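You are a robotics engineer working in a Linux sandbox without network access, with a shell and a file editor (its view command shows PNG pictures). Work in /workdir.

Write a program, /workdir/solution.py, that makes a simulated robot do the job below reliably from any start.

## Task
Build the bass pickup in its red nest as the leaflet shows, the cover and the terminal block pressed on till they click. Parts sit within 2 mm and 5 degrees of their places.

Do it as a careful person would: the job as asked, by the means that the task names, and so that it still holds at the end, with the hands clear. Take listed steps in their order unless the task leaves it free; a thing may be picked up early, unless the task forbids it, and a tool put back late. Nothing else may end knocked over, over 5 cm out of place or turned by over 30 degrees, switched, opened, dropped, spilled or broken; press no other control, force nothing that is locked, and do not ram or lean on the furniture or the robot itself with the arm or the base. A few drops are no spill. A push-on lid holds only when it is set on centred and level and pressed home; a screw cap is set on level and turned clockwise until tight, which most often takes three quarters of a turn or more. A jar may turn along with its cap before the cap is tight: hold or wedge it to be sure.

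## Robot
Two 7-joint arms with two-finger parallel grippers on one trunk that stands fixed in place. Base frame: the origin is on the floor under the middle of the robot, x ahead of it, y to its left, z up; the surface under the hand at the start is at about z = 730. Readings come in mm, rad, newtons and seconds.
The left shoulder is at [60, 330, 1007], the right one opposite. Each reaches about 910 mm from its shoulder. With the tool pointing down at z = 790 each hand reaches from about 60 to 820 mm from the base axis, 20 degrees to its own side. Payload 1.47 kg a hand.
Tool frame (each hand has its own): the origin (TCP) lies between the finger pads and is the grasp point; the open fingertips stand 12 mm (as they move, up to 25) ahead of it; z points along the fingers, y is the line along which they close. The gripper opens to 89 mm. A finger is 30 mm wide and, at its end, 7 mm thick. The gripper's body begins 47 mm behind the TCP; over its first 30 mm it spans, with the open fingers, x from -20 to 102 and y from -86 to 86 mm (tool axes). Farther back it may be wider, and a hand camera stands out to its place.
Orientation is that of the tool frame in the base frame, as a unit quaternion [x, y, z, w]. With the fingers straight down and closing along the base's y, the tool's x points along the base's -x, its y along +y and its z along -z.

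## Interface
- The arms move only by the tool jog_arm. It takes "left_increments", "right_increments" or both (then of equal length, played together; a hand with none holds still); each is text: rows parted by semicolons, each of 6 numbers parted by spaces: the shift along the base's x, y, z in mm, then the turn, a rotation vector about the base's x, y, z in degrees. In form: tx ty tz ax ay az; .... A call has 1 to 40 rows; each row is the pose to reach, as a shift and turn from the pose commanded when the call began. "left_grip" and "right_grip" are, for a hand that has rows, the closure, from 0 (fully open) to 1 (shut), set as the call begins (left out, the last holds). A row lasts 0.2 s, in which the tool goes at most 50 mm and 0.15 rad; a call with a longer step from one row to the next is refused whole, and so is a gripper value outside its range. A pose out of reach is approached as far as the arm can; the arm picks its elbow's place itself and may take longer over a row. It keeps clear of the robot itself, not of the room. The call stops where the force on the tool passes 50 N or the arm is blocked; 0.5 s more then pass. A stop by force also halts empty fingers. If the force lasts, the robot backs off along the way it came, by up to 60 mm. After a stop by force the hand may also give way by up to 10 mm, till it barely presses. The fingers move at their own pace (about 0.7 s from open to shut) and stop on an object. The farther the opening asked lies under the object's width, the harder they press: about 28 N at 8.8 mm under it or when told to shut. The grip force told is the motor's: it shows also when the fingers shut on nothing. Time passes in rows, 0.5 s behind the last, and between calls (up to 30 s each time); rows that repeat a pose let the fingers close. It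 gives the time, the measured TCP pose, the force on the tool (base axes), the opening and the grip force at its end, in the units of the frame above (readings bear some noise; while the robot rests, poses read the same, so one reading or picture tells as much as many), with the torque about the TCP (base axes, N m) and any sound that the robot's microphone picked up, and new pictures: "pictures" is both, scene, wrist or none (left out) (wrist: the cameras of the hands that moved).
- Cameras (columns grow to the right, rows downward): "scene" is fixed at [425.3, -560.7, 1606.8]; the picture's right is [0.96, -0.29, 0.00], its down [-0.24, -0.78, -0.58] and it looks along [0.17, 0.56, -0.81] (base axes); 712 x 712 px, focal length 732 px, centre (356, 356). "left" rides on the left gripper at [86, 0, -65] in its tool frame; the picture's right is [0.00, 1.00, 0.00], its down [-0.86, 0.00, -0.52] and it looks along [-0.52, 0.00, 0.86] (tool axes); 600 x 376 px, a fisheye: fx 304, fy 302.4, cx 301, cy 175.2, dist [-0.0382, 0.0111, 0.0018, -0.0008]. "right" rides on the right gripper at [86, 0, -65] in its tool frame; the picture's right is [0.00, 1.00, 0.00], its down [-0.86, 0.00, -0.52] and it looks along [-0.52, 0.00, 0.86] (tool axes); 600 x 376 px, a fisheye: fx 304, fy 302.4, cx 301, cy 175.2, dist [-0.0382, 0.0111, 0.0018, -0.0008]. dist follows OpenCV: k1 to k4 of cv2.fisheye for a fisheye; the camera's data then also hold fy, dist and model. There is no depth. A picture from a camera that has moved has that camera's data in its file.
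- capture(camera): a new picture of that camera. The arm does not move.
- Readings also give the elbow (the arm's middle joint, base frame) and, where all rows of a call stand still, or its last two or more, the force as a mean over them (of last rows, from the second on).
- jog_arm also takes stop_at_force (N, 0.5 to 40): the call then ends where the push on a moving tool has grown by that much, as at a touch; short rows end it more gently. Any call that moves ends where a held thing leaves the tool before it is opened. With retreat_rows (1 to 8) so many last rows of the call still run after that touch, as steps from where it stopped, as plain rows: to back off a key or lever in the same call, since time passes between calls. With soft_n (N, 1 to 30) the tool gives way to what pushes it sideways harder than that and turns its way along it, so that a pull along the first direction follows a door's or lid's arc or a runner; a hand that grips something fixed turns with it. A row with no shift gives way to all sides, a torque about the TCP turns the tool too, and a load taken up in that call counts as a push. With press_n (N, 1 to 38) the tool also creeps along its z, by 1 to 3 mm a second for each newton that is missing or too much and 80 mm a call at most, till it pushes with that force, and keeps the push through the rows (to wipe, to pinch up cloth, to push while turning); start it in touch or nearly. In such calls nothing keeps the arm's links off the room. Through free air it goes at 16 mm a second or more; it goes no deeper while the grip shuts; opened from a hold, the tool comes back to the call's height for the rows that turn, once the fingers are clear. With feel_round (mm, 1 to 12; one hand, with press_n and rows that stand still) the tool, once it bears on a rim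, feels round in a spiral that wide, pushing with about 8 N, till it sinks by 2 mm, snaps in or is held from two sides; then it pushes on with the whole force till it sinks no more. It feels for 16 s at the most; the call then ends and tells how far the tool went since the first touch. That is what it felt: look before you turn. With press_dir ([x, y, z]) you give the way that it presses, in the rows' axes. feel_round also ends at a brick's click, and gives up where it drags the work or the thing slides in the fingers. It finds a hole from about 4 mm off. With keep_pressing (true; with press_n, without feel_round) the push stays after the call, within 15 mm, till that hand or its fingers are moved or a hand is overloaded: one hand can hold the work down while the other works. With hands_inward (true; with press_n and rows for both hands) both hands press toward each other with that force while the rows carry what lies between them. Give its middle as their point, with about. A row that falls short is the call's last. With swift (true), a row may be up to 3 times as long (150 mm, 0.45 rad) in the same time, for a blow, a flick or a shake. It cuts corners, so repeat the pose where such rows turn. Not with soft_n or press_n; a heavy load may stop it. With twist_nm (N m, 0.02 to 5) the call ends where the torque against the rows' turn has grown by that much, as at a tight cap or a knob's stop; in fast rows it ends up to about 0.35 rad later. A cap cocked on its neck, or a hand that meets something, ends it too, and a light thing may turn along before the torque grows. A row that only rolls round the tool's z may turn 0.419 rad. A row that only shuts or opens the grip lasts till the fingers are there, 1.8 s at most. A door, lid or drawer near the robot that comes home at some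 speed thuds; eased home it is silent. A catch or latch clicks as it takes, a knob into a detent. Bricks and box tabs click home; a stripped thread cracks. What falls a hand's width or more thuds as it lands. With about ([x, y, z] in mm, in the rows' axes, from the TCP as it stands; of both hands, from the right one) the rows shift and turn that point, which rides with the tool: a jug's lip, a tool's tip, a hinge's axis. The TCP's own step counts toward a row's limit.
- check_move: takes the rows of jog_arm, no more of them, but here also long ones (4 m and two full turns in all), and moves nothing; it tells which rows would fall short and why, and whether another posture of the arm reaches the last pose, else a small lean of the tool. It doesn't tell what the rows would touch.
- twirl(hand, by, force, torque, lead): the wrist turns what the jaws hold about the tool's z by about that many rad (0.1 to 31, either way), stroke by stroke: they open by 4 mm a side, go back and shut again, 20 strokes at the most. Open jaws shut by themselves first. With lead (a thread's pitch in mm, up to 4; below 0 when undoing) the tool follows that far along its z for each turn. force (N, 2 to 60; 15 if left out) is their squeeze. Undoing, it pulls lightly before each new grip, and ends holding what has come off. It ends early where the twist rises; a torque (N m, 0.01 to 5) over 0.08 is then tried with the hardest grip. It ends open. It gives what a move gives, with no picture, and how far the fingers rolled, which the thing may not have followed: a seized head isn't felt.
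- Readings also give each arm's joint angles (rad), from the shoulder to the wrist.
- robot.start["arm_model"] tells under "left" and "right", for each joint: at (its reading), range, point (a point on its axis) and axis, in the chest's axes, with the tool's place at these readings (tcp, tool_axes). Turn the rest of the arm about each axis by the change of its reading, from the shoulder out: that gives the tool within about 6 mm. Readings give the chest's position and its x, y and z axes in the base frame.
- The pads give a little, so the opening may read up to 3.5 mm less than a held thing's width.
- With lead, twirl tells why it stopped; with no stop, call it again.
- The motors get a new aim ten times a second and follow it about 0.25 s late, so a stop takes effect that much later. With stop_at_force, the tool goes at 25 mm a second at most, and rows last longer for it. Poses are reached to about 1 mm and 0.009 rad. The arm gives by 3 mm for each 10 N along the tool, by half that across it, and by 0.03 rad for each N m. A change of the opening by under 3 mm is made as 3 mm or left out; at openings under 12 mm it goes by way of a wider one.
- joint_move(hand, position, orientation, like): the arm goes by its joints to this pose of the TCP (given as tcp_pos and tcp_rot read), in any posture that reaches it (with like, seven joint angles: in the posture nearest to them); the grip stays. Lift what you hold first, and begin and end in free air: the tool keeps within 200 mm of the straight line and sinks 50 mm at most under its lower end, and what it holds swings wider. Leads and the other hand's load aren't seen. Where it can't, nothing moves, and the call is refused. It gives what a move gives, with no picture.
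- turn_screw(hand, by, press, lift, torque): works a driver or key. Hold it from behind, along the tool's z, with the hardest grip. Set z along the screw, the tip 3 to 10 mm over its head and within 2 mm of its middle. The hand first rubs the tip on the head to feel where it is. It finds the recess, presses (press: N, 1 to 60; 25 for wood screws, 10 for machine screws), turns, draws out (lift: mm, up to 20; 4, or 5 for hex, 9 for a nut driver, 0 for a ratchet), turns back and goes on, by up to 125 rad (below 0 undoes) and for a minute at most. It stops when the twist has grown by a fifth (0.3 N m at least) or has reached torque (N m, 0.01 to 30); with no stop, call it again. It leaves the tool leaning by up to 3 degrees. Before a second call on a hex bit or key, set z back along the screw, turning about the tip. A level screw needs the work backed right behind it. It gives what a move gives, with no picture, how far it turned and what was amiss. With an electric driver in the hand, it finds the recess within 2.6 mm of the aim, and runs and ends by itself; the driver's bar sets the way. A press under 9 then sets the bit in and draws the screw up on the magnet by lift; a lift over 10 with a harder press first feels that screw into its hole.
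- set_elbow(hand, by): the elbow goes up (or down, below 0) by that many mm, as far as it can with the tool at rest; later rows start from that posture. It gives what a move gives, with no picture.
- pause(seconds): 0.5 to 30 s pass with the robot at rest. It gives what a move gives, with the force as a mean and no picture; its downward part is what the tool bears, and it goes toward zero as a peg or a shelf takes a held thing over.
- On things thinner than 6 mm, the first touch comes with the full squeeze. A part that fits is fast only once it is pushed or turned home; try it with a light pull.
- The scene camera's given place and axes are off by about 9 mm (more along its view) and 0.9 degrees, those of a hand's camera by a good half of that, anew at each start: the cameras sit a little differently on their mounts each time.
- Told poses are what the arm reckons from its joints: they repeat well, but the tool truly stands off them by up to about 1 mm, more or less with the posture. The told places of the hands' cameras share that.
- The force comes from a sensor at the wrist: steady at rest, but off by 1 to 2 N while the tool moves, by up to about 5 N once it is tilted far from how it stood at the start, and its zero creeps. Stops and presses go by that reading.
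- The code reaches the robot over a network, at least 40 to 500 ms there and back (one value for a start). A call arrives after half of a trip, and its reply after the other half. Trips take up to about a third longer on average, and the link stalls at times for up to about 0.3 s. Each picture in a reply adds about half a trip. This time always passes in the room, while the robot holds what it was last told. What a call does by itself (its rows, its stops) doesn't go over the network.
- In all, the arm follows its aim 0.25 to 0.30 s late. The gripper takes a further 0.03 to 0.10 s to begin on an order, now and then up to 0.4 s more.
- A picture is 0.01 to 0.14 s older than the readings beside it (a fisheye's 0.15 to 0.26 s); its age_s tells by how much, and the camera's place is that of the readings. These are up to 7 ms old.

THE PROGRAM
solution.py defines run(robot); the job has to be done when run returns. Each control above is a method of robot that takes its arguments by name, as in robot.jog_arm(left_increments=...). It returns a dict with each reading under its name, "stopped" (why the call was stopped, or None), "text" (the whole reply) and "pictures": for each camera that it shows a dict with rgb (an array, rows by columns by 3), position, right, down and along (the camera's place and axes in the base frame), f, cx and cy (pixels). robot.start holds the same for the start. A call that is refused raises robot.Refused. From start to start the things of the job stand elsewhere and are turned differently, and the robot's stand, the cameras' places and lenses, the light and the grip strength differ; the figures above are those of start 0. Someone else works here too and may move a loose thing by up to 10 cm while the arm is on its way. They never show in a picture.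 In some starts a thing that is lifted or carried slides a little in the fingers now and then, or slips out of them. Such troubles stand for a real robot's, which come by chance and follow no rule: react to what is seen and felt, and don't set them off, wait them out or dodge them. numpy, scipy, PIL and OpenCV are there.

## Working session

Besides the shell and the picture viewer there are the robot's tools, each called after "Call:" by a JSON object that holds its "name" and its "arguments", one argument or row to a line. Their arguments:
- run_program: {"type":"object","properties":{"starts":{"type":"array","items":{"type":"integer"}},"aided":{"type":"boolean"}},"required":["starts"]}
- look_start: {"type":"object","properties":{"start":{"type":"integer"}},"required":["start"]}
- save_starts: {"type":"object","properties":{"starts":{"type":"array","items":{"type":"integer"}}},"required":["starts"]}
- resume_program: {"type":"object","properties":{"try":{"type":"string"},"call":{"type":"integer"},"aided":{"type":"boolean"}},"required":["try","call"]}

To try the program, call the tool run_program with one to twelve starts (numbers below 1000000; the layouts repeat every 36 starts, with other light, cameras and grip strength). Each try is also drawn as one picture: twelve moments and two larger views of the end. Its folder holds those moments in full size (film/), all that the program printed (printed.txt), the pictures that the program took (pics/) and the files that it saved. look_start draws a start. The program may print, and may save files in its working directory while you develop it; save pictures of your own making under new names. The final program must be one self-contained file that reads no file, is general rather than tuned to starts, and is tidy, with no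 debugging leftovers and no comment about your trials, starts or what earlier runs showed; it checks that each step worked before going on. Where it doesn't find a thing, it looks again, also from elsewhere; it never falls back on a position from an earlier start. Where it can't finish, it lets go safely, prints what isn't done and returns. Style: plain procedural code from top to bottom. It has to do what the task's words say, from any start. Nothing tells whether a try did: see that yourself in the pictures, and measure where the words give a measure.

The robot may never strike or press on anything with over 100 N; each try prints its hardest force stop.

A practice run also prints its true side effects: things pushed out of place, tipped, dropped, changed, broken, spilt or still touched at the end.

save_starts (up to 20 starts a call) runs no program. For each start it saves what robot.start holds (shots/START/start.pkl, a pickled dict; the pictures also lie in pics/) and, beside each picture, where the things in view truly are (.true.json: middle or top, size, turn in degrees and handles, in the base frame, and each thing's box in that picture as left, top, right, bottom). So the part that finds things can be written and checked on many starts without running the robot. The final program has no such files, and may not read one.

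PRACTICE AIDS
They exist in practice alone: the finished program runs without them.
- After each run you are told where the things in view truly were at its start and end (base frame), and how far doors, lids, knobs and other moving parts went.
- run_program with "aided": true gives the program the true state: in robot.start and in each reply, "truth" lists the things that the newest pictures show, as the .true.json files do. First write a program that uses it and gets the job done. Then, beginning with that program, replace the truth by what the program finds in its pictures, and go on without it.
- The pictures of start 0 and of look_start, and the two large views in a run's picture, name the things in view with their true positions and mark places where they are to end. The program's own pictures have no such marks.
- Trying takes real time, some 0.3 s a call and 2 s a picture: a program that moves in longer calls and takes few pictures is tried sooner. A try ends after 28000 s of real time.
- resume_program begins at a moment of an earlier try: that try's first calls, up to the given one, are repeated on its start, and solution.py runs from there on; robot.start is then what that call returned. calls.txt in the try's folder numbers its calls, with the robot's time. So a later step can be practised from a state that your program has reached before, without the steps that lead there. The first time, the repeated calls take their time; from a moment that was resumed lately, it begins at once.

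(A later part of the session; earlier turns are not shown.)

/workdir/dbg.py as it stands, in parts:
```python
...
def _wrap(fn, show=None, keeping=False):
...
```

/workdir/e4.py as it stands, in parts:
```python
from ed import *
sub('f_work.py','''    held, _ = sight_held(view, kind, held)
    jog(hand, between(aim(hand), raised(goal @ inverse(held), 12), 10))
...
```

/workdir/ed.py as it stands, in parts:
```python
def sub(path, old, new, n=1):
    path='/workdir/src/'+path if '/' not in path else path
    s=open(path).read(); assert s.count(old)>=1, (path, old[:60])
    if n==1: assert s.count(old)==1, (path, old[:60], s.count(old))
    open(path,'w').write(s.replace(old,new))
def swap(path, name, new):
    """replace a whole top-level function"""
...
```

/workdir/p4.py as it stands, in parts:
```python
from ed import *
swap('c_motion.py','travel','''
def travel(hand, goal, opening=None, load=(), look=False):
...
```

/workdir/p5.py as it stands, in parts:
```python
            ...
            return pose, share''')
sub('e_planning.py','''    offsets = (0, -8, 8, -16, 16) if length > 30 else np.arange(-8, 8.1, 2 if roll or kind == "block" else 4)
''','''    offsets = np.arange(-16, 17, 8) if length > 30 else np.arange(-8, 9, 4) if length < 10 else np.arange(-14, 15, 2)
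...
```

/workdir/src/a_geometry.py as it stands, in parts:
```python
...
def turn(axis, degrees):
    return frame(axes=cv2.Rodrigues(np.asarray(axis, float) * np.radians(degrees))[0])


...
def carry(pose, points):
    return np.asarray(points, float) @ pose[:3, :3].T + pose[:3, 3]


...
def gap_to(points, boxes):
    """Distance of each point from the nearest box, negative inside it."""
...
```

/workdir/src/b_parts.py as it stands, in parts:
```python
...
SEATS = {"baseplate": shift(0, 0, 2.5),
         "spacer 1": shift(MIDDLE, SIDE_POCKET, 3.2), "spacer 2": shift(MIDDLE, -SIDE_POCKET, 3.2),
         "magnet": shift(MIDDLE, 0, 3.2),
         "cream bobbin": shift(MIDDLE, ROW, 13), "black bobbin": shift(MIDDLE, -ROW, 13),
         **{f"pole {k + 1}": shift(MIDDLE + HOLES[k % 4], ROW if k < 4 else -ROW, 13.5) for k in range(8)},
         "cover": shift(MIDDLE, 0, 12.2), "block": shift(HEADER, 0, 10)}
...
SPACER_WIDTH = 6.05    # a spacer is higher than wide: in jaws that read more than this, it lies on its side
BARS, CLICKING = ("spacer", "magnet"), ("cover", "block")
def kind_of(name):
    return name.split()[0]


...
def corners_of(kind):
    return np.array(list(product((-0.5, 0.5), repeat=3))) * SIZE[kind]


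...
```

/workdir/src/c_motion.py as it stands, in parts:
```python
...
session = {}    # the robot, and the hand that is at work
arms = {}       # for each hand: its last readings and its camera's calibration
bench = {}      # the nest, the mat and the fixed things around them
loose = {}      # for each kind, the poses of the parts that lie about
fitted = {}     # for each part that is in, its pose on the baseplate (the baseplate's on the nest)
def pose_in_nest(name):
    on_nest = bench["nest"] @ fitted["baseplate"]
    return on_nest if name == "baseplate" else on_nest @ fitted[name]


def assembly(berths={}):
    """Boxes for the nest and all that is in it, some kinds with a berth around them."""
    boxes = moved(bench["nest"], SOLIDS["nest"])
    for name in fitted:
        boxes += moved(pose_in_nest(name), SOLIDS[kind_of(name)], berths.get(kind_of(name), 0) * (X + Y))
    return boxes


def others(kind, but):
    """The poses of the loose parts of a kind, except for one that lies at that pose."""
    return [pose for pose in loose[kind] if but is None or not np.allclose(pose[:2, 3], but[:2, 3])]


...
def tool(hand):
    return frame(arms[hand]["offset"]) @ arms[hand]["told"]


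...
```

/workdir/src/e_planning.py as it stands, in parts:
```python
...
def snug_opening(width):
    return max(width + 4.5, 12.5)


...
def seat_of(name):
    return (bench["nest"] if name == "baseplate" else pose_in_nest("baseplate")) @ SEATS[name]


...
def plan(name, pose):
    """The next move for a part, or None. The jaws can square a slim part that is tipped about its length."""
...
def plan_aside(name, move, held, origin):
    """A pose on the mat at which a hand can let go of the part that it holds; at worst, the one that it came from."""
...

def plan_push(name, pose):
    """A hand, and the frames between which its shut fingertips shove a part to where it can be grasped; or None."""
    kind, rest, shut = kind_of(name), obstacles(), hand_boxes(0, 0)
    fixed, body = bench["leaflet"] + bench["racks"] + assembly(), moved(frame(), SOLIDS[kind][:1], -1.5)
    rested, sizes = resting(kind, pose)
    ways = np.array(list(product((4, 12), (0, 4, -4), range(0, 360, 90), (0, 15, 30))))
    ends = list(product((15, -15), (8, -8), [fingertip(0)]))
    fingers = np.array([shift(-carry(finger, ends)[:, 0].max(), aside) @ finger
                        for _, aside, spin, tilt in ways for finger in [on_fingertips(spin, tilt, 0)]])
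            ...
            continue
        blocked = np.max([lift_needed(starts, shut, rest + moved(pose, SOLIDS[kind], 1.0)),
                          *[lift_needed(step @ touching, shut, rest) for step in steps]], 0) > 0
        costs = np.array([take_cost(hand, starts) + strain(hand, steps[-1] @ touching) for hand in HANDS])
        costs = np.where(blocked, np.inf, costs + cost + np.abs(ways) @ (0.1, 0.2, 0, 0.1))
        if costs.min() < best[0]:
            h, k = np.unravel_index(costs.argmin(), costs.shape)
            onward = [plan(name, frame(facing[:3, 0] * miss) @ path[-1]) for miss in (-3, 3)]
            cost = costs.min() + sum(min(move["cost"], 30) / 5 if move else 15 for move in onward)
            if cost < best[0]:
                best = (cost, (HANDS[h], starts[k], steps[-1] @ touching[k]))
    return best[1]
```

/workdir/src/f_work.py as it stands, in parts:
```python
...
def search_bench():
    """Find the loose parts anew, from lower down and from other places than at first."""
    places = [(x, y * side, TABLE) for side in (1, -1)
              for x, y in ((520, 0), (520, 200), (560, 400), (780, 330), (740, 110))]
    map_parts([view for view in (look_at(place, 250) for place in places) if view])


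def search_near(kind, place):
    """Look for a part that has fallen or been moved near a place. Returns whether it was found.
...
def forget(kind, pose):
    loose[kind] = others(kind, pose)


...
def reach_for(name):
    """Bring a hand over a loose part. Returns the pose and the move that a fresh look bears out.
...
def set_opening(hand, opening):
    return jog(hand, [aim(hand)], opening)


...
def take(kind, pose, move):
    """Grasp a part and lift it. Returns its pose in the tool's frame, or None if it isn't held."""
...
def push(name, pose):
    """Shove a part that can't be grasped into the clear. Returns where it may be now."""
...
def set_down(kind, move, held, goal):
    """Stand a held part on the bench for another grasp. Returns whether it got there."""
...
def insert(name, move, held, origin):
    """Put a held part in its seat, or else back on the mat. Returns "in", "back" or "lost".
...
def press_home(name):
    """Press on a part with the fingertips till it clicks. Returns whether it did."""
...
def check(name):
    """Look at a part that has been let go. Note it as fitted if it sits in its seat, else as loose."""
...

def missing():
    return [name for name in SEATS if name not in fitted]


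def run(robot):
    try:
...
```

```bash
cd /workdir && cat src/d_vision.py | sed -n 330,690p
```

```text
    grid = level_grid(WORK, level, 2.0)
    share, seen = plan_view(views, "mat", grid)
    mat = grid[patches(ndimage.binary_opening(share > 0.5, iterations=2), 1)[0]]
    bench["mat"] = rectangle_box(mat, level - MAT_HEIGHT, level, 4)
    bench["floors"] = [box(650, 0, level - 200, level - MAT_HEIGHT, 1400, 2400),
                       rectangle_box(mat, level - MAT_HEIGHT, level, 11)]
    bench["bare"] = np.float32(2 * ndimage.distance_transform_edt(share > 0.6))
    bench["leaflet"], bench["racks"] = [], []
    behind = (share < 0.5) & (seen > 0.02) & (grid[..., 0] > bench["nest"][0, 3] + 70) & on_mat(grid)
    for sheet in patches(cv2.morphologyEx(behind.astype(np.uint8), cv2.MORPH_OPEN, np.ones((45, 45))), 1)[:1]:
        foot = grid[sheet][grid[sheet][:, 0] < grid[sheet][:, 0].min() + 25]
        bench["leaflet"].append((shift(foot[:, 0].min() - 2, (foot[:, 1].max() + foot[:, 1].min()) / 2, level)
                                 @ turn(Y, 30) @ shift(60, 0, 170), np.array([60, np.ptp(foot[:, 1]) / 2 + 4, 170])))


def map_racks(views):
    """Find the low wooden racks on the mat. A bar that lies above the mat hides its two rests."""
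    level = bench["nest"][2, 3] - NEST_HEIGHT
    grid = level_grid(WORK, level + REST_HEIGHT, 2.0)
    share, _ = plan_view(views, WOOD, grid, known_boxes(1.5))
    wood = ndimage.binary_closing((share > 0.45) & on_mat(grid, 25), iterations=2)
    bench["racks"] = [rectangle_box(grid[patch], level, level + REST_HEIGHT, 4) for patch in patches(wood, 8)]
    for kind in BARS:
        rests = [box(end * 18.6, 0, -3 - REST_HEIGHT, -3, 9, SIZE[kind][1] + 9) for end in (1, -1)]
        for pose in loose[kind]:
            bench["racks"] += moved(pose, rests) if pose[2, 3] > level + REST_HEIGHT else []


# ---------------------------------------------------------------- finding the parts

def known_boxes(grow, but=None, with_nest=True):
    """Boxes for the leaflet, the nest and the larger parts, except the part at that pose."""
    boxes = bench["leaflet"] + (assembly() if with_nest else [])
    for kind in loose.keys() - {"pole"}:
        boxes += [solid for pose in others(kind, but) for solid in moved(pose, SOLIDS[kind])]
    return moved(frame(), boxes, grow)


def around(pose, reach):
    x, y = pose[:2, 3]
    return x - reach, min(x + reach, WORK[1]), y - reach, y + reach


def look_alikes(kind, but=None):
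    """Boxes for the known things that could be mistaken for a part: the nest's steel, long racks and other parts."""
    colour = COLOUR_OF[kind].split()[0]
    boxes = {"grey": moved(bench["nest"], SOLIDS["nest"][1:] + [box(75, -39.5, 0, 0.2, 22, 8)], 1.0),
             "wood": [(centre, half) for centre, half in bench["racks"] if half.max() > 42]}.get(colour, [])
    for name in fitted:
        if COLOUR_OF[kind_of(name)].startswith(colour):
            boxes += moved(pose_in_nest(name), SOLIDS[kind_of(name)], 1.0)
    return boxes + known_boxes(2.5, but, False)


def floors_for(kind, on_nest):
    """What a part may lie on: its height, a test for places over it, and how much it is favoured in doubt."""
    long, nest = SIZE[kind][0] > 70, bench["nest"]
    mat = nest[2, 3] - NEST_HEIGHT
    margin = -60 if long else 10 if kind == "spacer" else -5
    floors = [(mat, lambda grid: on_mat(grid, margin) & ~over_nest(grid), 0)]
    if kind in BARS:
        floors.append((mat + REST_HEIGHT, lambda grid: on_mat(grid, 20), 0 if on_nest else 0.1))
    else:
        floors.append((mat - MAT_HEIGHT, lambda grid: ~on_mat(grid, -40 if long else 1), 0))
    if on_nest:
        tops = {0} | {round((inverse(nest) @ pose_in_nest(name))[2, 3] + SIZE[kind_of(name)][2] / 2) for name in fitted}
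        floors += [(nest[2, 3] + top, lambda grid: over_nest(grid, 6), 0) for top in tops]
    return floors


def candidates(views, kind, region, count, but=None, on_nest=False):
    """Rough poses, with their scores and the best first, at which the views may show a part."""
    length, width, height = SIZE[kind]
    ways = {"pole": [(0, (9, 9), 22), (90, (22, 7), 7)], "block": [(90, (15, 22), 12)]}.get(
        kind, [(0, (length, width), height)])
    found, kept, known = [], [], look_alikes(kind, but) if on_nest else known_boxes(2.5, but)
    for (floor, over, favour), (roll, footprint, top) in product(floors_for(kind, on_nest), ways):
        grid = level_grid(region, floor + top, 2.5 if length > 70 else 1.5)
        allowed = over(grid)
        matches = match(views, COLOUR_OF[kind], footprint, grid, count, known, allowed) if allowed.any() else []
        for score, pose in matches:
            found.append((score + favour, pose @ shift(z=half_height(kind, turn(Y, roll)) - top) @ turn(Y, roll)))
    for score, pose in sorted(found, key=lambda item: -item[0]):
        if all(np.linalg.norm((pose - other)[:2, 3]) > (20 if roll_of(pose) else 13) for _, other in kept):
            kept.append((score, pose))
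    return kept[:count]


def upright_spread(pose, sideways, up, tip, spin):
    """Spreads for a fit, in the axes of a part as it lies."""
    axes = np.abs(lying(pose)[:3, :3]).round()
    return np.r_[(sideways, sideways, up) @ axes, (tip, tip, spin) @ axes]


def slid_to(view, pose, level):
    """The pose at another height that a view shows at the same place."""
    way = pose[:3, 3] - camera(view)[:3, 3]
    return frame(way * (level - pose[2, 3]) / way[2]) @ pose


def laid_flat(view, kind, pose):
    """The pose that a view shows at the same place, lying flat on the nearest of table, mat and rests."""
    rest, sizes = resting(kind, pose)
    flat = frame(pose[:3, 3]) @ turn(Z, heading(rest[:3, 1]) - 90) @ lying(pose)
    levels = bench["nest"][2, 3] - NEST_HEIGHT + sizes[2] / 2 + np.array([-MAT_HEIGHT, 0, REST_HEIGHT])
    return slid_to(view, flat, levels[np.abs(levels - pose[2, 3]).argmin()])


def face_marks(view, pose, side):
    """How grey (screws) and how dark (socket) the middle of the block's upper (1) or lower (-1) face looks."""
    ys = np.arange(-8, 8.1, 0.5)
    strips = np.array([[(x, y, 7.5 * side) for y in ys] for x in (0, -4.6, 4.6)])
    pixels = to_pixels(view, carry(inverse(camera(view)) @ pose, strips))
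    redness, light = sample(chroma(view["rgb"])[..., 0], pixels), sample(view["light"][..., 0], pixels)
    grey = np.median(redness[1:]) - np.percentile(redness[0], 25)
    dark = 1 - np.median(light[0]) / np.median(light[1:])
    return grey, dark


def refine_block(views, rough, outlined, edged):
    """Tell a standing block from a lying one by its upper face, and a lying one's screws from its socket."""
    view, (x, y, _) = views[0], rough[:3, 3]
    floors = {float(floor_under(np.array([x + dx, y + dy, 0]))) for dx in (-12, 12) for dy in (-12, 12)}
    fits = {}
    for roll in (0, 90):
        ways = [slid_to(view, frame(rough[:3, 3]) @ turn(Z, heading(rough[:3, 1]) + spin) @ turn(Y, roll),
                        floor + half_height("block", turn(Y, roll))) for floor in floors for spin in (0, 45, 90, 135)]
        fits[roll] = best_of(edged(way, outlined(way, 0.5, 0), 0.7, 0.3) for way in ways)
    grey, dark = face_marks(view, fits[0][0], 1)
    if fits[0][1] > 0.7 * fits[90][1] and (grey > 0.2 or dark > 0.5):
        return fits[0][0] @ turn(Y, 0 if grey > 0.2 and dark < 0.75 else 180), fits[0][1]
    pose, share = fits[90]
    toward = unit(camera(view)[:3, 3] - pose[:3, 3]) @ pose[:3, 2]
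    screws = face_marks(view, pose, np.sign(toward))[0] > 0.08 if abs(toward) > 0.42 else None
    backward = pose[:3, 2] @ rough[:3, 2] < 0 if screws is None else screws != (toward > 0)
    return (pose @ turn(X, 180) if backward else pose), share


def carve(views, kind, rough):
    """A frame along the body that all views show in a slim part's colour near a rough pose, or None."""
    length, width, _ = SIZE[kind]
    reach, step = np.array([length / 2 + 25, width / 2 + 20, 32]), 1.5 if length < 70 else 2.0
    grid = np.stack(np.meshgrid(*[np.arange(-half, half, step) for half in reach], indexing="ij"), -1)
    points = carry(rough, grid.reshape(-1, 3))
    solids = moved(frame(), assembly()[:1] + known_boxes(0, None, False), -1)
    votes = np.where((points[:, 2] > floor_under(points) - 2) & (on_mat(points, 3) | (kind != "spacer")), 0, -9)
    for view in views:
        clear = open_pixels(view, look_alikes(kind))
        pixels = to_pixels(view, carry(inverse(camera(view)), points))
        shown = (sample(clear, pixels) > 0.9) & ~hidden(camera(view)[:3, 3], points, solids)
        votes += shown * np.where(sample(colour_map(view, COLOUR_OF[kind]), pixels) > 0.4, 1, -9)
    labels, count = ndimage.label(votes.reshape(grid.shape[:3]) >= 2)
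    if not count:
        return None
    nearness = np.exp(-np.sum((2 * grid / reach)[..., :2] ** 2, -1))
    body = points[labels.ravel() == 1 + np.bincount(labels.ravel(), nearness.ravel())[1:].argmax()]
    axis = rough[:3, 0]
    for _ in range(3):
        along = (body - body.mean(0)) @ axis
        axis = unit(along @ (body - body.mean(0)))
    middle = body.mean(0) + axis * np.mean(np.percentile(along, (1, 99)))
    return frame(middle) @ turn(Z, heading(axis)) @ turn(Y, -np.degrees(np.arcsin(axis[2])))


def refine_tumbled(views, kind, rough, hiders):
    """The pose of a slim part that may lean, or lie on its side, and the share of its edges met."""
    body = carve(views, kind, rough)
    if body is None:
        return rough, 0.0
    spread, fits = [5, 3, 3, 15, 5, 5], []
    for bank, along in product(range(-30, 31 if kind == "spacer" else 121, 30), (0, -7, 7)):
        start = body @ shift(along) @ turn(X, bank)
        start, _ = fit(views, OUTLINES[kind], start, spread, (6, 4, 3, 2), COLOUR_OF[kind], hiders)
        fits.append(fit(views, EDGES[kind], start, spread, (3, 2, 1.5, 1.5), None, hiders))
    pose, share = max(fits, key=lambda result: result[1] - 0.1 * max(sinks_by(kind, result[0]) - 2, 0))
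    alike = [pose @ turn(X, bank) for bank in range(0, 360, 90 if kind == "spacer" else 180)]
    return max(alike, key=lambda way: way[2, 2]), share


def refine(views, kind, rough, but=None, fallen=False):
    """The pose of a loose part from a rough one, and the share of its edges that the views bear out.

    A small part, or one on its side, keeps about its height and its slope unless it may have fallen."""
    hiders = [solid for solid in known_boxes(0, but) if np.linalg.norm(solid[0][:3, 3] - rough[:3, 3]) < 170]
    views = sorted(views, key=lambda view: np.linalg.norm(camera(view)[:3, 3] - rough[:3, 3]))
    views = [view for view in views if in_picture(view, carry(inverse(camera(view)), rough[:3, 3]))][:3] or views[:1]
    scale = 300 / np.linalg.norm(camera(views[0])[:3, 3] - rough[:3, 3])
    disc = kind == "pole" and not roll_of(rough)

    def outlined(pose, up, tip):
        reaches = [max(reach * scale, 2.5) for reach in (7, 5, 3, 2, 1)[0 if SIZE[kind][0] > 70 else 1:]]
        return fit(views, OUTLINES["disc" if disc else kind], pose, upright_spread(pose, 5, up, tip, 0 if disc else 15),
                   reaches, COLOUR_OF[kind], hiders)[0]

    def edged(pose, start, up, tip):
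        return fit(views, OUTLINES["disc"] if disc else EDGES[kind], pose,
                   upright_spread(pose, 4, up, tip, 0 if disc else 15), (max(1.2 * scale, 3), 3, 2, 1.5, 1.5),
                   None, hiders, start)

    if kind == "block":
        return refine_block(views, rough, outlined, edged)
    if fallen and is_slim(kind):
        pose, share = refine_tumbled(views, kind, rough, moved(frame(), hiders, -0.7))
    elif SIZE[kind][0] < 70 or on_side(rough):
        pose, share = edged(rough, outlined(rough, 5 * fallen, 0), 5 * fallen, 0)
        if not fallen:
            return pose, share
    else:
        level, free = outlined(rough, 0, 0), outlined(rough, 6, 5)
        half = free @ nudge(np.r_[0, 0, 0, turn_between(frame(), inverse(free) @ level) / 2])
        flips = [frame(), turn(Z, 180)] if kind == "baseplate" else [frame()]
        starts = (level, free, half, outlined(slid_to(views[0], level, level[2, 3] + 10), 6, 5))
        pose, _ = best_of(edged(rough @ flip, start @ flip, 6, 8) for start in starts for flip in flips)
        pose, share = edged(pose, None, 6, 8)
    flat, flat_share = edged(laid_flat(views[0], kind, pose), None, 0, 0)
    sunk = pose[2, 3] < floor_under(pose[:3, 3], 15) + resting(kind, pose)[1][2] / 2 - 0.5
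    return (flat if (sunk or flat_share > 0.77 * share) and abs(flat[2, 3] - pose[2, 3]) < 3.5 + sunk else pose), share


def colour_share(view, kind, pose):
    """How much of a part's upper face shows its colour."""
    rest, (length, width, height) = resting(kind, pose)
    spots = np.stack(np.meshgrid(*[np.linspace(-0.3, 0.3, 7) * side for side in (length, width)], [height / 2]), -1)
    points = carry(inverse(camera(view)) @ rest, spots.reshape(-1, 3))
    return float(np.mean(sample(colour_map(view, COLOUR_OF[kind]), to_pixels(view, points)) * in_picture(view, points)))


def is_spacer(views, pose, but):
    """Whether what views show at a pose is a spacer, and not a short rest, its twin or the table's wood."""
    share, seen = plan_view(views, WOOD, carry(pose, level_grid((-27, 28, 0, 1), 3, 1.0)), look_alikes("spacer", but))
    return np.mean((share < 0.4) & (seen > 0.02)) < 0.25 and np.mean(share > 0.4) > 0.4 and on_mat(pose[:3, 3], 3)


def judge(views, kind, rough, but=None, fallen=False):
    """How well views bear out a part near a rough pose (about 1 if they do), and its refined pose."""
    pose, share = refine(views, kind, rough, but, fallen)
    if sinks_by(kind, pose) > 2.5 or (kind == "spacer" and not is_spacer(views, pose, but)):
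        return 0.0, pose
    return share * min(max(colour_share(view, kind, pose) for view in views) / 0.4, 1) / USUAL_SHARE[kind], pose


def is_new(kind, pose, but=None):
    """Whether a pose is apart from those of the loose parts of its kind that are known already."""
    return all(np.linalg.norm((pose - other)[:2, 3]) > (15 if roll_of(pose) or roll_of(other) else 9)
               for other in others(kind, but))


def examine(view, kind, guess):
    """The pose of a part that is thought to lie at a guess, from one close view; None if it doesn't show."""
    results = [judge([view], kind, guess, guess)]
    if results[0][0] < 0.85:
        results += [judge([view], kind, pose, guess)
                    for score, pose in candidates([view], kind, around(guess, 130), 3 if kind == "pole" else 1, guess)
                    if score > 0.3 and is_new(kind, pose, guess)]
    merit, pose = max(results, key=lambda result: result[0])
    return pose if merit > 0.55 else None


def map_poles(views, region, least):
    """Add the poles that the views show in a region to the list of loose ones."""
    poles = loose.setdefault("pole", [])
    wanted = sum(kind_of(name) == "pole" for name in SEATS if name not in fitted)
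    for score, pose in candidates(views, "pole", region, wanted) if wanted else ():
        if score > least and all(np.linalg.norm((pose - other)[:2, 3]) > (20 if roll_of(pose) or roll_of(other) else 13)
                                 for other in poles):
            poles.append(pose)


def map_parts(views):
    """Find all the parts that are not in yet, the most telling ones first."""
    loose.clear()
    for kind in ("baseplate", "block", "cream", "cover", "magnet", "spacer", "black"):
        wanted = sum(kind_of(name) == kind for name in SEATS if name not in fitted)
        found = [pose for score, pose in candidates(views, kind, WORK, wanted) if score > 0.25] if wanted else []
        loose[kind] = [refine(views, kind, pose)[0] for pose in found]
    map_racks(views)
    map_poles(views, WORK, 0.45)


# ---------------------------------------------------------------- the held part and its seat

def sight_assembly(view, hiders):
    """What a view adds to the known place of the nest and all in it, as a frame to put in front of their poses."""
    pieces = [EDGES["nest"]]
    for name in fitted:
        if kind_of(name) != "pole":
            pose, model = inverse(bench["nest"]) @ pose_in_nest(name), EDGES[kind_of(name)].copy()
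            model[:, :3] = carry(pose, model[:, :3])
            model[:, 3:12] = (model[:, 3:12].reshape(-1, 3) @ pose[:3, :3].T).reshape(-1, 9)
            pieces.append(model)
    nest, share = fit([view], np.vstack(pieces), bench["nest"], [2, 2, 2, 0.4, 0.4, 0.6], (7, 5, 3, 2, 1.5),
                      hiders=hiders + moved(frame(), assembly(), -0.4))
    return nest @ inverse(bench["nest"]), share


def sight_seat(view, name, hiders):
    """A part's seat as a view shows it, measured on the part that guides it."""
    mend, _ = sight_assembly(view, hiders)
    if name == "baseplate":
        return mend @ seat_of(name)
    guide = "baseplate" if kind_of(name) != "pole" else "cream bobbin" if SEATS[name][1, 3] > 0 else "black bobbin"
    pose, _ = fit([view], EDGES[kind_of(guide)], mend @ pose_in_nest(guide), [0.3, 0.3, 0.2, 0.05, 0.05, 0.2],
                  (2, 1.5, 1.5), hiders=hiders + moved(mend, assembly(), -0.4))
    return pose @ (SEATS[name] if guide == "baseplate" else inverse(SEATS[guide]) @ SEATS[name])


def sight_held(view, kind, grasped):
    """A held part's pose in the tool's frame, and the share of its edges met. It may have slid since it was grasped."""
    spread = {"pole": [2, 0.4, 0.5, 0.2, 0.5, 0], "block": [1, 0.4, 0.7, 0.2, 0.5, 1]}.get(
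        kind, [1, 0.4, 0.5, 1, 0.5, 1] if kind in BARS else [2, 0.4, 1.5, 0.7, 1.5, 1])
    pads = shift(z=fingertip(view["width"]) - 3)

    def slid(x, z, angle):
        prior = view_tool(view) @ pads @ shift(x, 0, z) @ turn(Y, angle) @ inverse(pads) @ grasped
        if kind in BARS:
            colour = COLOUR_OF[kind] + " orange"
            prior, _ = fit([view], EDGES[kind], prior, [4, 0, 0.4, 0, 1, 0], (18, 10, 6, 3), colour)
        pose, share = fit([view], EDGES[kind], prior, spread, (6, 4, 3, 2, 1.5, 1.5)[2 * (kind in BARS):])
        return inverse(view_tool(view)) @ pose, share

    pose, share = slid(0, 0, 0)
    if kind not in BARS and share < 0.8 * USUAL_SHARE[kind]:
        steps = (product(range(-12, 13, 3), (-2, 0, 2), range(-12, 13, 4)) if SIZE[kind][0] > 70
                 else product((-6, -3, 0, 3, 6), (-2, 0, 2), (0,)))
        far, far_share = best_of(slid(*step) for step in steps)
        if far_share > share + 0.3 * USUAL_SHARE[kind]:
            return far, far_share
    return pose, share


def aligned(view, name):
    """A view with its camera's place mended so that it shows a part's seat where that is known to be."""
    mend = seat_of(name) @ inverse(sight_seat(view, name, moved(seat_of(name), SOLIDS[kind_of(name)], 1.0)))
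    return {**view, "told": frame(-arms[view["hand"]]["offset"]) @ mend @ view_tool(view)}


def is_tipped(view, pose):
    """Whether a view along a spacer shows it broader than its top, as one that is tipped about its length is."""
    strips = np.array([[(x, side * 4.4, 2) for x in range(-24, 25, 3)] for side in (1, -1)])
    pixels = to_pixels(view, carry(inverse(camera(view)) @ pose, strips))
    return sample(colour_map(view, WOOD), pixels).mean(1).max() > 0.79


def sight_fitted(views, name):
    """Where a part that has been let go stands, in its seat's frame, and the share of its edges met."""
    kind, seat, hiders = kind_of(name), seat_of(name), moved(frame(), assembly(), -0.4)
    views = [aligned(view, name) for view in views]
    model = OUTLINES["disc"] if kind == "pole" else EDGES[kind]
    spread = {"pole": [0.3, 0.3, 5, 0, 0, 0], "spacer": [4, 2, 3, 1, 3, 3],
              "magnet": [4, 2, 3, 8, 3, 3]}.get(kind, [0.7, 0.7, 4, 1, 3, 1])
    starts = [raised(seat, height) for height in np.arange(0, ENTRY[kind] + 1, 2.0)]
    if kind in BARS:
        starts = [fit(views, OUTLINES[kind], start, spread, (18, 10, 5, 3), COLOUR_OF[kind], hiders)[0]
                  for start in starts]
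    pose, share = best_of(fit(views, model, seat, spread, (4, 3, 2, 1.5, 1.5), None, hiders, start) for start in starts)
    share *= min(max(colour_share(view, kind, pose) for view in views) / 0.4, 1)
    return inverse(seat) @ pose @ turn(X, 45 * (kind == "spacer" and is_tipped(views[0], pose))), share
```

```bash
cd /workdir && cat dbg.py t97.py ed.py mk.sh anom.py brief.sh
```

```text
# ---- development logging
import pickle, copy, time as _time, traceback
np.set_printoptions(precision=2, suppress=True, linewidth=220)
LOG = []; ST = {'t': 0, 'n': 0, 'truth': None, 'call': 0, 'out': None, 'flags': []}
def _six(P): return np.r_[P[:3, 3], turn_between(frame(), P)]
def _p(*a):
    if ST['out'] is None: ST['out'] = open('log.txt', 'w')
    print('%6.1f c%d' % (ST['t'], ST['call']), *a, flush=True, file=ST['out'])
_note = note
def note(reply):
    V = _note(reply)
    ST['t'] = reply.get('time_s', 0)
    if reply is not session['robot'].start: ST['call'] += 1
    if reply.get('truth'): ST['truth'] = reply['truth']
    extra = {k[-28:]: reply[k] for k in reply if any(w in k for w in ('sound', 'heard', 'reach', 'micro', 'first touch'))}
    stop = str(reply.get('stopped') or '').split(': ', 1)[-1].split(';')[0].replace('the force on the tool changed by as much as was asked', '')
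    if stop or extra:
        h = session.get('hand'); _p('   !', stop[:110], str(extra)[:200] if extra else '', 'F', arms[h]['force'] if h else '', 'w', arms[h]['width'] if h else '')
    for v in V.values(): v['id'] = ST['call']; v['truth'] = reply.get('truth'); v['time'] = ST['t']; v['sum'] = int(v['rgb'].sum())
    ST['reply'] = reply
    if 'left_elbow' in reply and reply['left_elbow'][1] > ST.get('elbow', (0,))[0]: ST['elbow'] = (reply['left_elbow'][1], ST['call'])
    return V
def _slim(a):
    if isinstance(a, dict) and 'rgb' in a: return {k: a[k] for k in a if k not in ('rgb', 'light', 'colours')}
    if isinstance(a, (list, tuple)) and a and isinstance(a[0], dict): return [_slim(x) for x in a]
    return a
def _wrap(fn, show=None, keeping=False):
    if fn not in globals(): return
    f = globals()[fn]
    def g(*a, **k):
        keep = keeping is True or (keeping and k.get(keeping))
        if keep: state = copy.deepcopy((arms, {k: v for k, v in bench.items() if k != 'bare'}, loose, fitted, [_slim(x) for x in a]))
        r = f(*a, **k)
        if keep: LOG.append({'fn': fn, 'state': state, 'result': r, 't': ST['t'], 'call': ST['call'], 'hand': session.get('hand')})
        if fn == 'map_parts': LOG[-1]['bare'] = bench['bare'].astype(np.uint8); LOG[-1]['loose'] = copy.deepcopy(loose); LOG[-1]['racks'] = copy.deepcopy(bench['racks'])
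        if show:
            try: s = show(r, *a, **({} if fn != 'judge' else k))
            except Exception as e: s = 'show failed %r' % e
            if s: _p(fn, s)
        return r
    globals()[fn] = g
def _tilt(P): return np.degrees(np.arcsin(P[2, 0]))
_wrap('calibrate', lambda r, h, *a: '%s %s %.2f %s' % (h, _six(r[0]), r[1], _six(inverse(MOUNT) @ arms[h]['mount'])))
_wrap('map_parts', lambda r, *a: ' '.join('%s:%s' % (k, ','.join(str(p[:3, 3].round().astype(int)) + ('L' if roll_of(p) else '') for p in v)) for k, v in loose.items()), True)
_wrap('examine', lambda r, v, k, g: '%s #%d ' % (k, v['id']) + ('NONE' if r is None else '%s d%s lean %.0f' % (r[:3, 3], (r - g)[:3, 3], lean(r[:3, 2]))), True)
_wrap('plan', lambda r, n, p: '' if r else '%s NONE at %s' % (n, _six(p)), True)
_wrap('take', lambda r, k, p, m: '%s %s tilt %.0f cost %.1f drop %.1f open %.0f seat %s w %.1f %s' % (k, m['hand'], _tilt(m['take']), m['cost'], m['drop'], m['opening'], m['seat'], arms[m['hand']]['width'], 'FAILED' if r is None else ''), True)
def _sh(r, v, k, held, *a):
    ST['part'] = view_tool(v) @ r[0]
    return '%s #%d %s %.2f' % (k, v['id'], _six(inverse(held) @ r[0]), r[1])
_wrap('sight_held', _sh, True)
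def _ss(r, v, n, hid):
    s = '   d%s' % _six(inverse(seat_of(n)) @ r)
    if ST.get('part') is not None:
        q = max(r @ spins_of(kind_of(n)), key=lambda p: np.sum(p[:3, :3] * ST['part'][:3, :3])); s += ' err %s' % _six(inverse(q) @ ST['part']); ST['part'] = None
    return s
_wrap('sight_seat', _ss, True)
_wrap('sight_fitted', lambda r, v, n: '%s #%d %s %.2f' % (n, v[-1]['id'], _six(r[0]), r[1]), True)
_wrap('lower', lambda r, h, g, *a: '%s left %s F %s' % ('touch' if r['stopped'] else 'free', (tool(h) - g)[:3, 3], arms[h]['force']))
_wrap('set_opening', lambda r, h, o: 'shut to %.1f' % arms[h]['width'] if o == 0 else '')
_wrap('feel_top', lambda r, k, p, m: 'NONE' if r is None else '%.1f' % (r - m['take'])[2, 3])
_wrap('feel_in', lambda r, n, m, g: '%s %s %s drop %.1f' % (n, r, (tool(m['hand']) - g)[:3, 3], m['drop']))
_ease = ease_off
def ease_off(h, i):
    f = arms[h]['force'] - i; _ease(h, i)
    if np.hypot(*f[:2]) > 2.2: _p('ease', f, arms[h]['force'] - i)
_wrap('press_home', lambda r, n: '%s %s' % (n, r))
_wrap('insert', lambda r, n, *a: '' if r == 'in' else '%s %s' % (n, r))
_wrap('set_down', lambda r, k, *a: '%s %s' % (k, r))
_wrap('install', lambda r, n: '%s %s ==========' % (n, r))
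_wrap('search_near', lambda r, k, *a: '%s %s %s' % (k, r, _six(loose[k][0]) if r else ''))
_wrap('check', lambda r, n: '' if r else n + ' NOT SEATED')
_wrap('judge', lambda r, v, k, *a, **kw: ('%s %s %.2f' % (k, _six(r[1]), r[0])) if kw.get('fallen') else '', 'fallen')
_wrap('candidates', None, True)
_wrap('plan_push', lambda r, k, p: '%s %s: %s' % (k, p[:3, 3], r and (r[0], r[1][:3, 3].round(), (r[2] - r[1])[:2, 3].round())), True)
_run = run
def run(robot):
    t0 = _time.process_time()
    try: _run(robot)
    except Exception:
        _p(traceback.format_exc()); print('CRASH', traceback.format_exc()[-80:])
    _p('cpu %.0f' % (_time.process_time() - t0), 'elbow', ST.get('elbow'), 'nest', bench['nest'][:3, 3] if 'nest' in bench else None)
    try:
        r = robot.capture(camera='scene'); LOG.append({'fn': 'end', 'truth': r.get('truth'), 'nest': bench.get('nest')})
    except Exception as e: _p('capture', e)
    pickle.dump(LOG, open('log.pkl', 'wb'))
exec(open('/workdir/lg2.py').read())
import time,sys
d=rundir(30,306); LOGS=getlog(d)
bare=[e for e in LOGS if e['fn']=='map_parts'][0]['bare'].astype(np.float32)
for e in [e for e in LOGS if e['fn']=='plan_push'][:2]:
    k,P=restore(d,e); bench['bare']=bare; session.update(failed=[],hand='left',askew=[],clicks=0); forget(k,P)
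    t=time.time(); r=plan_push('spacer 2',P); print(P[:3,3], r and (r[0],r[1][:3,3],(r[2]-r[1])[:3,3],r[1][:3,2]),time.time()-t)
    if r:
        way=(r[2]-r[1])[:3,3]; m=plan('spacer 2',frame(way-4*unit(way))@P); print(m and m['cost'])
    loose['black']=[]; m=plan('spacer 2',P); print('without black',m and m['cost'])
def sub(path, old, new, n=1):
    path='/workdir/src/'+path if '/' not in path else path
    s=open(path).read(); assert s.count(old)>=1, (path, old[:60])
    if n==1: assert s.count(old)==1, (path, old[:60], s.count(old))
    open(path,'w').write(s.replace(old,new))
def swap(path, name, new):
    """replace a whole top-level function"""
    import re
    path='/workdir/src/'+path if '/' not in path else path
    s=open(path).read(); m=re.search(r'^def %s\(.*?(?=^\S|\Z)'%name, s, re.S|re.M)
    m=re.search(r'^def %s\((?:.*\n)(?:(?:[ \t].*|)\n)*'%name, s+'\n', re.M); assert m, name
    tail=s[m.end():]
    open(path,'w').write((s[:m.start()]+(new.strip('\n')+'\n\n\n' if new.strip() else '')+tail).rstrip('\n')+'\n')
#!/bin/bash
# mk.sh [extra files]: build solution.py
cd /workdir; cat src/*.py "$@" > solution.py; python3 -m pyflakes solution.py 2>/dev/null | head; python3 -c "compile(open('solution.py').read(),'s','exec')"; wc -l solution.py
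# print only the parts whose handling was not the plain one
import sys,subprocess,re
out=subprocess.run(['python3','summ.py']+sys.argv[1:],capture_output=True,text=True).stdout
for l in out.splitlines():
    l=l.replace(' !the held thing left the tool! press_home',' press_home')
    if l.startswith('==') or 'cpu' in l: print(l[:100] if 'cpu' not in l else '   '+l[:70]); continue
    if re.search(r'!|NONE|MOVED|FAIL|NOTIN|False|noplan|search|check|insert|thud|plan_push|Error',l):
        l=re.sub(r' h\.\d+(?![\d(])','',l); l=re.sub(r' vT?-?\d+\.\d| top-?0\.\d','',l)
        print(l[:420])
#!/bin/bash
# brief.sh run start [from-pattern]
awk -v p="${3:-.}" '$0~p{f=1} f' /workdir/runs/$1_start$2/log.txt | grep -v "^ *[0-9.]* c[0-9]* *\(! *F \|lower\|sight_seat\|set_opening\|feel_top -\?[01]\.\)" | sed 's/^ *[0-9.]* //; s/  */ /g' | cut -c1-${W:-140}
```

```bash
cd /workdir && cp -r src src_bak_0730 && cat > e1.py <<'EOF'
from ed import *
sub('c_motion.py', '''    on_nest = bench["nest"] @ fitted["baseplate"]
''', '''    on_nest = bench["nest"] @ fitted.get("baseplate", SEATS["baseplate"])
''')
sub('c_motion.py', '''def assembly(berths={}):''', '''def missing():
    return [name for name in SEATS if name not in fitted]


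def assembly(berths={}):''')
sub('f_work.py', '''def missing():
    return [name for name in SEATS if name not in fitted]


''', '')
sub('d_vision.py', '''sum(kind_of(name) == "pole" for name in SEATS if name not in fitted)''', '''sum(kind_of(name) == "pole" for name in missing())''')
sub('d_vision.py', '''sum(kind_of(name) == kind for name in SEATS if name not in fitted)''', '''sum(kind_of(name) == kind for name in missing())''')
sub('e_planning.py', '''def plan_push(name, pose):''', '''def in_the_way(name, pose):
    """The name of another loose part without which this one could be grasped, or None. It becomes next of its kind."""
    for kind, other in {kind_of(other): other for other in reversed(missing())}.items():
        poses = loose[kind]
        for near in (near for near in poses if kind != kind_of(name) and np.linalg.norm((near - pose)[:2, 3]) < 130):
            rest = loose[kind] = others(kind, near)
            freed = plan(name, pose)
            loose[kind] = poses
            if freed and plan(other, near):
                loose[kind] = [near, *rest]
                return other
    return None


def plan_push(name, pose):''')
sub('e_planning.py', '''            cost = costs.min() + sum(min(move["cost"], 30) / 5 if move else 15 for move in onward)
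''', '''            cramped = max(25 - gap_to(carry(path[-1], corners_of(kind)), rest[2:]).min(), 0) / 4
            cost = costs.min() + sum(min(move["cost"], 30) / 5 if move else 15 + cramped for move in onward)
''')
swap('f_work.py', 'install', '''
def install(name, aside=False):
    """Fit one part, or only move it aside, out of another's way. Returns whether that is done."""
    kind, searches, misses, cleared = kind_of(name), 0, 0, 0
    for _ in range(4 if aside else 12):
        pose, move = reach_for(name)
        if aside and move is None:
            break
        if pose is None:
            searches += 1
            if searches > 2:
                break
            if not search_near(kind, bench["nest"][:3, 3]):
                search_bench()
            continue
        neighbour = in_the_way(name, pose) if move is None and cleared < 2 else None
        if neighbour:
            cleared += 1
            install(neighbour, aside=True)
            continue
        if move is None or misses == 2:
            forget(kind, pose)
            search_near(kind, push(name, pose))
            misses = 0
            continue
        held, clicks = take(kind, pose, move), session["clicks"]
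        if held is None:
            misses += 1
            forget(kind, pose)
            search_near(kind, pose[:3, 3])
            continue
        if kind == "spacer" and move["seat"] and arms[move["hand"]]["width"] > SPACER_WIDTH:
            move = {**move, "seat": False, "goal": plan_aside(name, move, held, pose) @ turn(X, 90)}
            held = held @ turn(X, 90)
        elif aside and move["seat"]:
            move = {**move, "seat": False, "goal": plan_aside(name, move, held, pose)}
        if move["seat"]:
            outcome = insert(name, move, held, pose)
        else:
            outcome = "back" if set_down(kind, move, held, move["goal"]) else "lost"
        if outcome == "lost":
            place = (tool(move["hand"]) @ held)[:3, 3]
            set_opening(move["hand"], snug_opening(move["width"]))
            if kind in CLICKING or np.linalg.norm(place[:2] - seat_of(name)[:2, 3]) > 5:
                search_near(kind, place)
            elif check(name):
                return True
        elif outcome == "in":
            if kind in CLICKING and (session["clicks"] > clicks or press_home(name)):
                fitted[name] = SEATS[name]
                return True
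            if check(name):
                return True
        elif aside:
            return True
    return False
''')
sub('d_vision.py', '''    merit, pose = max(results, key=lambda result: result[0])
    return pose if merit > 0.55 else None
''', '''    poses = [(merit - min(np.linalg.norm((pose - guess)[:2, 3]), 45) / 90, pose) for merit, pose in results
             if merit > 0.55]
    return max(poses, key=lambda result: result[0])[1] if poses else None
''')
sub('/workdir/dbg.py', '''_wrap('install', lambda r, n: '%s %s ==========' % (n, r))''', '''_wrap('install', lambda r, n: '%s %s ==========' % (n, r))
_wrap('in_the_way', lambda r, n, p: '%s: %s' % (n, r))''')
EOF
python3 e1.py && ./mk.sh dbg.py && grep -n "def best_of" -A4 src/d_vision.py && cat lg2.py summ.py
```

```text
2103 solution.py
154:def best_of(fits):
155-    return max(fits, key=lambda result: result[1])
156-
157-
158-def fit(views, model, pose, spread, reaches=(3, 2, 1.5), colour=None, hiders=(), start=None):
exec(open('/workdir/lg.py').read())
def cases():
    out=[]
    for d in sorted(glob.glob('runs/0[12][0-9]_*')):
        if int(d[5:8])<16 or not glob.glob(d+'/log.pkl'): continue
        for i,e in enumerate(getlog(d)):
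            if e['fn']=='candidates' and len(e['state'][4][0])==2 and len(e['state'][4])==4 and e['state'][4][2]!=WORK: out.append((d,i,e))
    return out
def truths(views,kind):
    T={}
    for v in views:
        for t in v['truth'] or []:
            if truth_kind(t)==kind: T[tuple(t['centre'])]=t
    return list(T.values())
import os
def bar_cases():
    out=[]
    for d in sorted(glob.glob('/workdir/runs/01[3-8]_*')):
        if not glob.glob(d+'/log.pkl'): continue
        last=None
        for e in getlog(d):
            if e['fn']=='take': last=e
            if e['fn']=='sight_held':
                if last is not None and e['state'][4][1] in('spacer','magnet'): out.append((d,e))
                last=None
    return out
def ends_of(k):
    m=EDGES[k]; return m[(np.abs(m[:,0])>30.9)&(np.abs(m[:,4])>0.9)]
def end_shares(v,k,P):
    r=[]
    for s in (1,-1):
        m=ends_of(k); m=m[(m[:,0]*s*(inverse(view_tool(v))@P)[0,0]>0)]
        m=np.vstack([m,m,m])
        r.append(fit([v],m,P,[0.01]*6,(1.5,))[1])
    return r
# one line per part from the logs
import sys,re,glob
for d in sys.argv[1:]:
    print('==',d); line=''
    for l in open(d+'/log.txt'):
        t=l[:7].strip(); b=l[7:].strip(); b=b.split(' ',1)[1].strip() if ' ' in b else b
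        f=lambda s:[float(x) for x in re.findall(r'-?\d+\.?\d*',s)]
        br=re.findall(r'\[([^\]]*)\]',b)
        if b.startswith('take'):
            w=b.split(); line+=' T(%s t%s c%s%s%s)'%(w[2][0],w[4],w[6],'' if w[12]=='True' else ' stage',' FAIL' if 'FAILED' in b else '')
        elif b.startswith('examine'): line+=' xNONE' if 'NONE' in b else ' x' if max(map(abs,f(br[1])))<4 else ' xMOVED'
        elif b.startswith('sight_held'): v=f(br[0]); line+=' h%s'%b.split()[-1][1:]+('(%.1f,%.1f,%.1f)'%(v[0],v[2],v[4]) if max(abs(v[0]),abs(v[2]),abs(v[4]))>1.5 else '')
        elif b.startswith('feel_top'): line+=' top'+b.split()[1]
        elif b.startswith('set_opening'): line+=' w'+b.split()[-1]
        elif b.startswith('lower'): line+=' v%s%.1f'%('T' if 'touch' in b else '',f(br[0])[2])
        elif b.startswith('!'):
            if 'first touch' in b: line+=' feel[%s]%s'%(br[0].replace(' ',''),'' if 'sank' in b else '?'+b[1:30].split('{')[0].strip())
            elif 'heard' not in b: line+=' !'+b[1:60].split(' F ')[0].strip()+'!'
            if 'heard' in b: line+=' HEARD-'+re.search(r"heard': '([^']*)",b).group(1)
        elif b.startswith('feel_in'): v=f(br[0]); line+=' %s(%.1f,%.1f,%.1f/%s)'%('in' if 'True' in b else 'NOTIN',*v,b.split()[-1])
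        elif b.startswith('sight_fitted'): v=f(br[0]); line+=' fit(%.1f,%.1f,%.1f;%.1f,%.1f)%s'%(*v[:5],b.split()[-1][1:])
        elif b.startswith('install'): print(t.split('.')[0],b[8:-11].replace(' True','').replace(' bobbin',''),':',line); line=''
        elif b.startswith('plan'): line+=' noplan' if not line.endswith('noplan') else ''
        elif b.split()[:1] and b.split()[0] in('search_near','set_down','press_home','insert','check','map_parts','plan_drag','DROP','note','put'): line+=' '+(b[:40] if b[0]!='m' else 'MAP')
        elif 'Error' in l or b.startswith('cpu'): print(l.strip()[:200])
```

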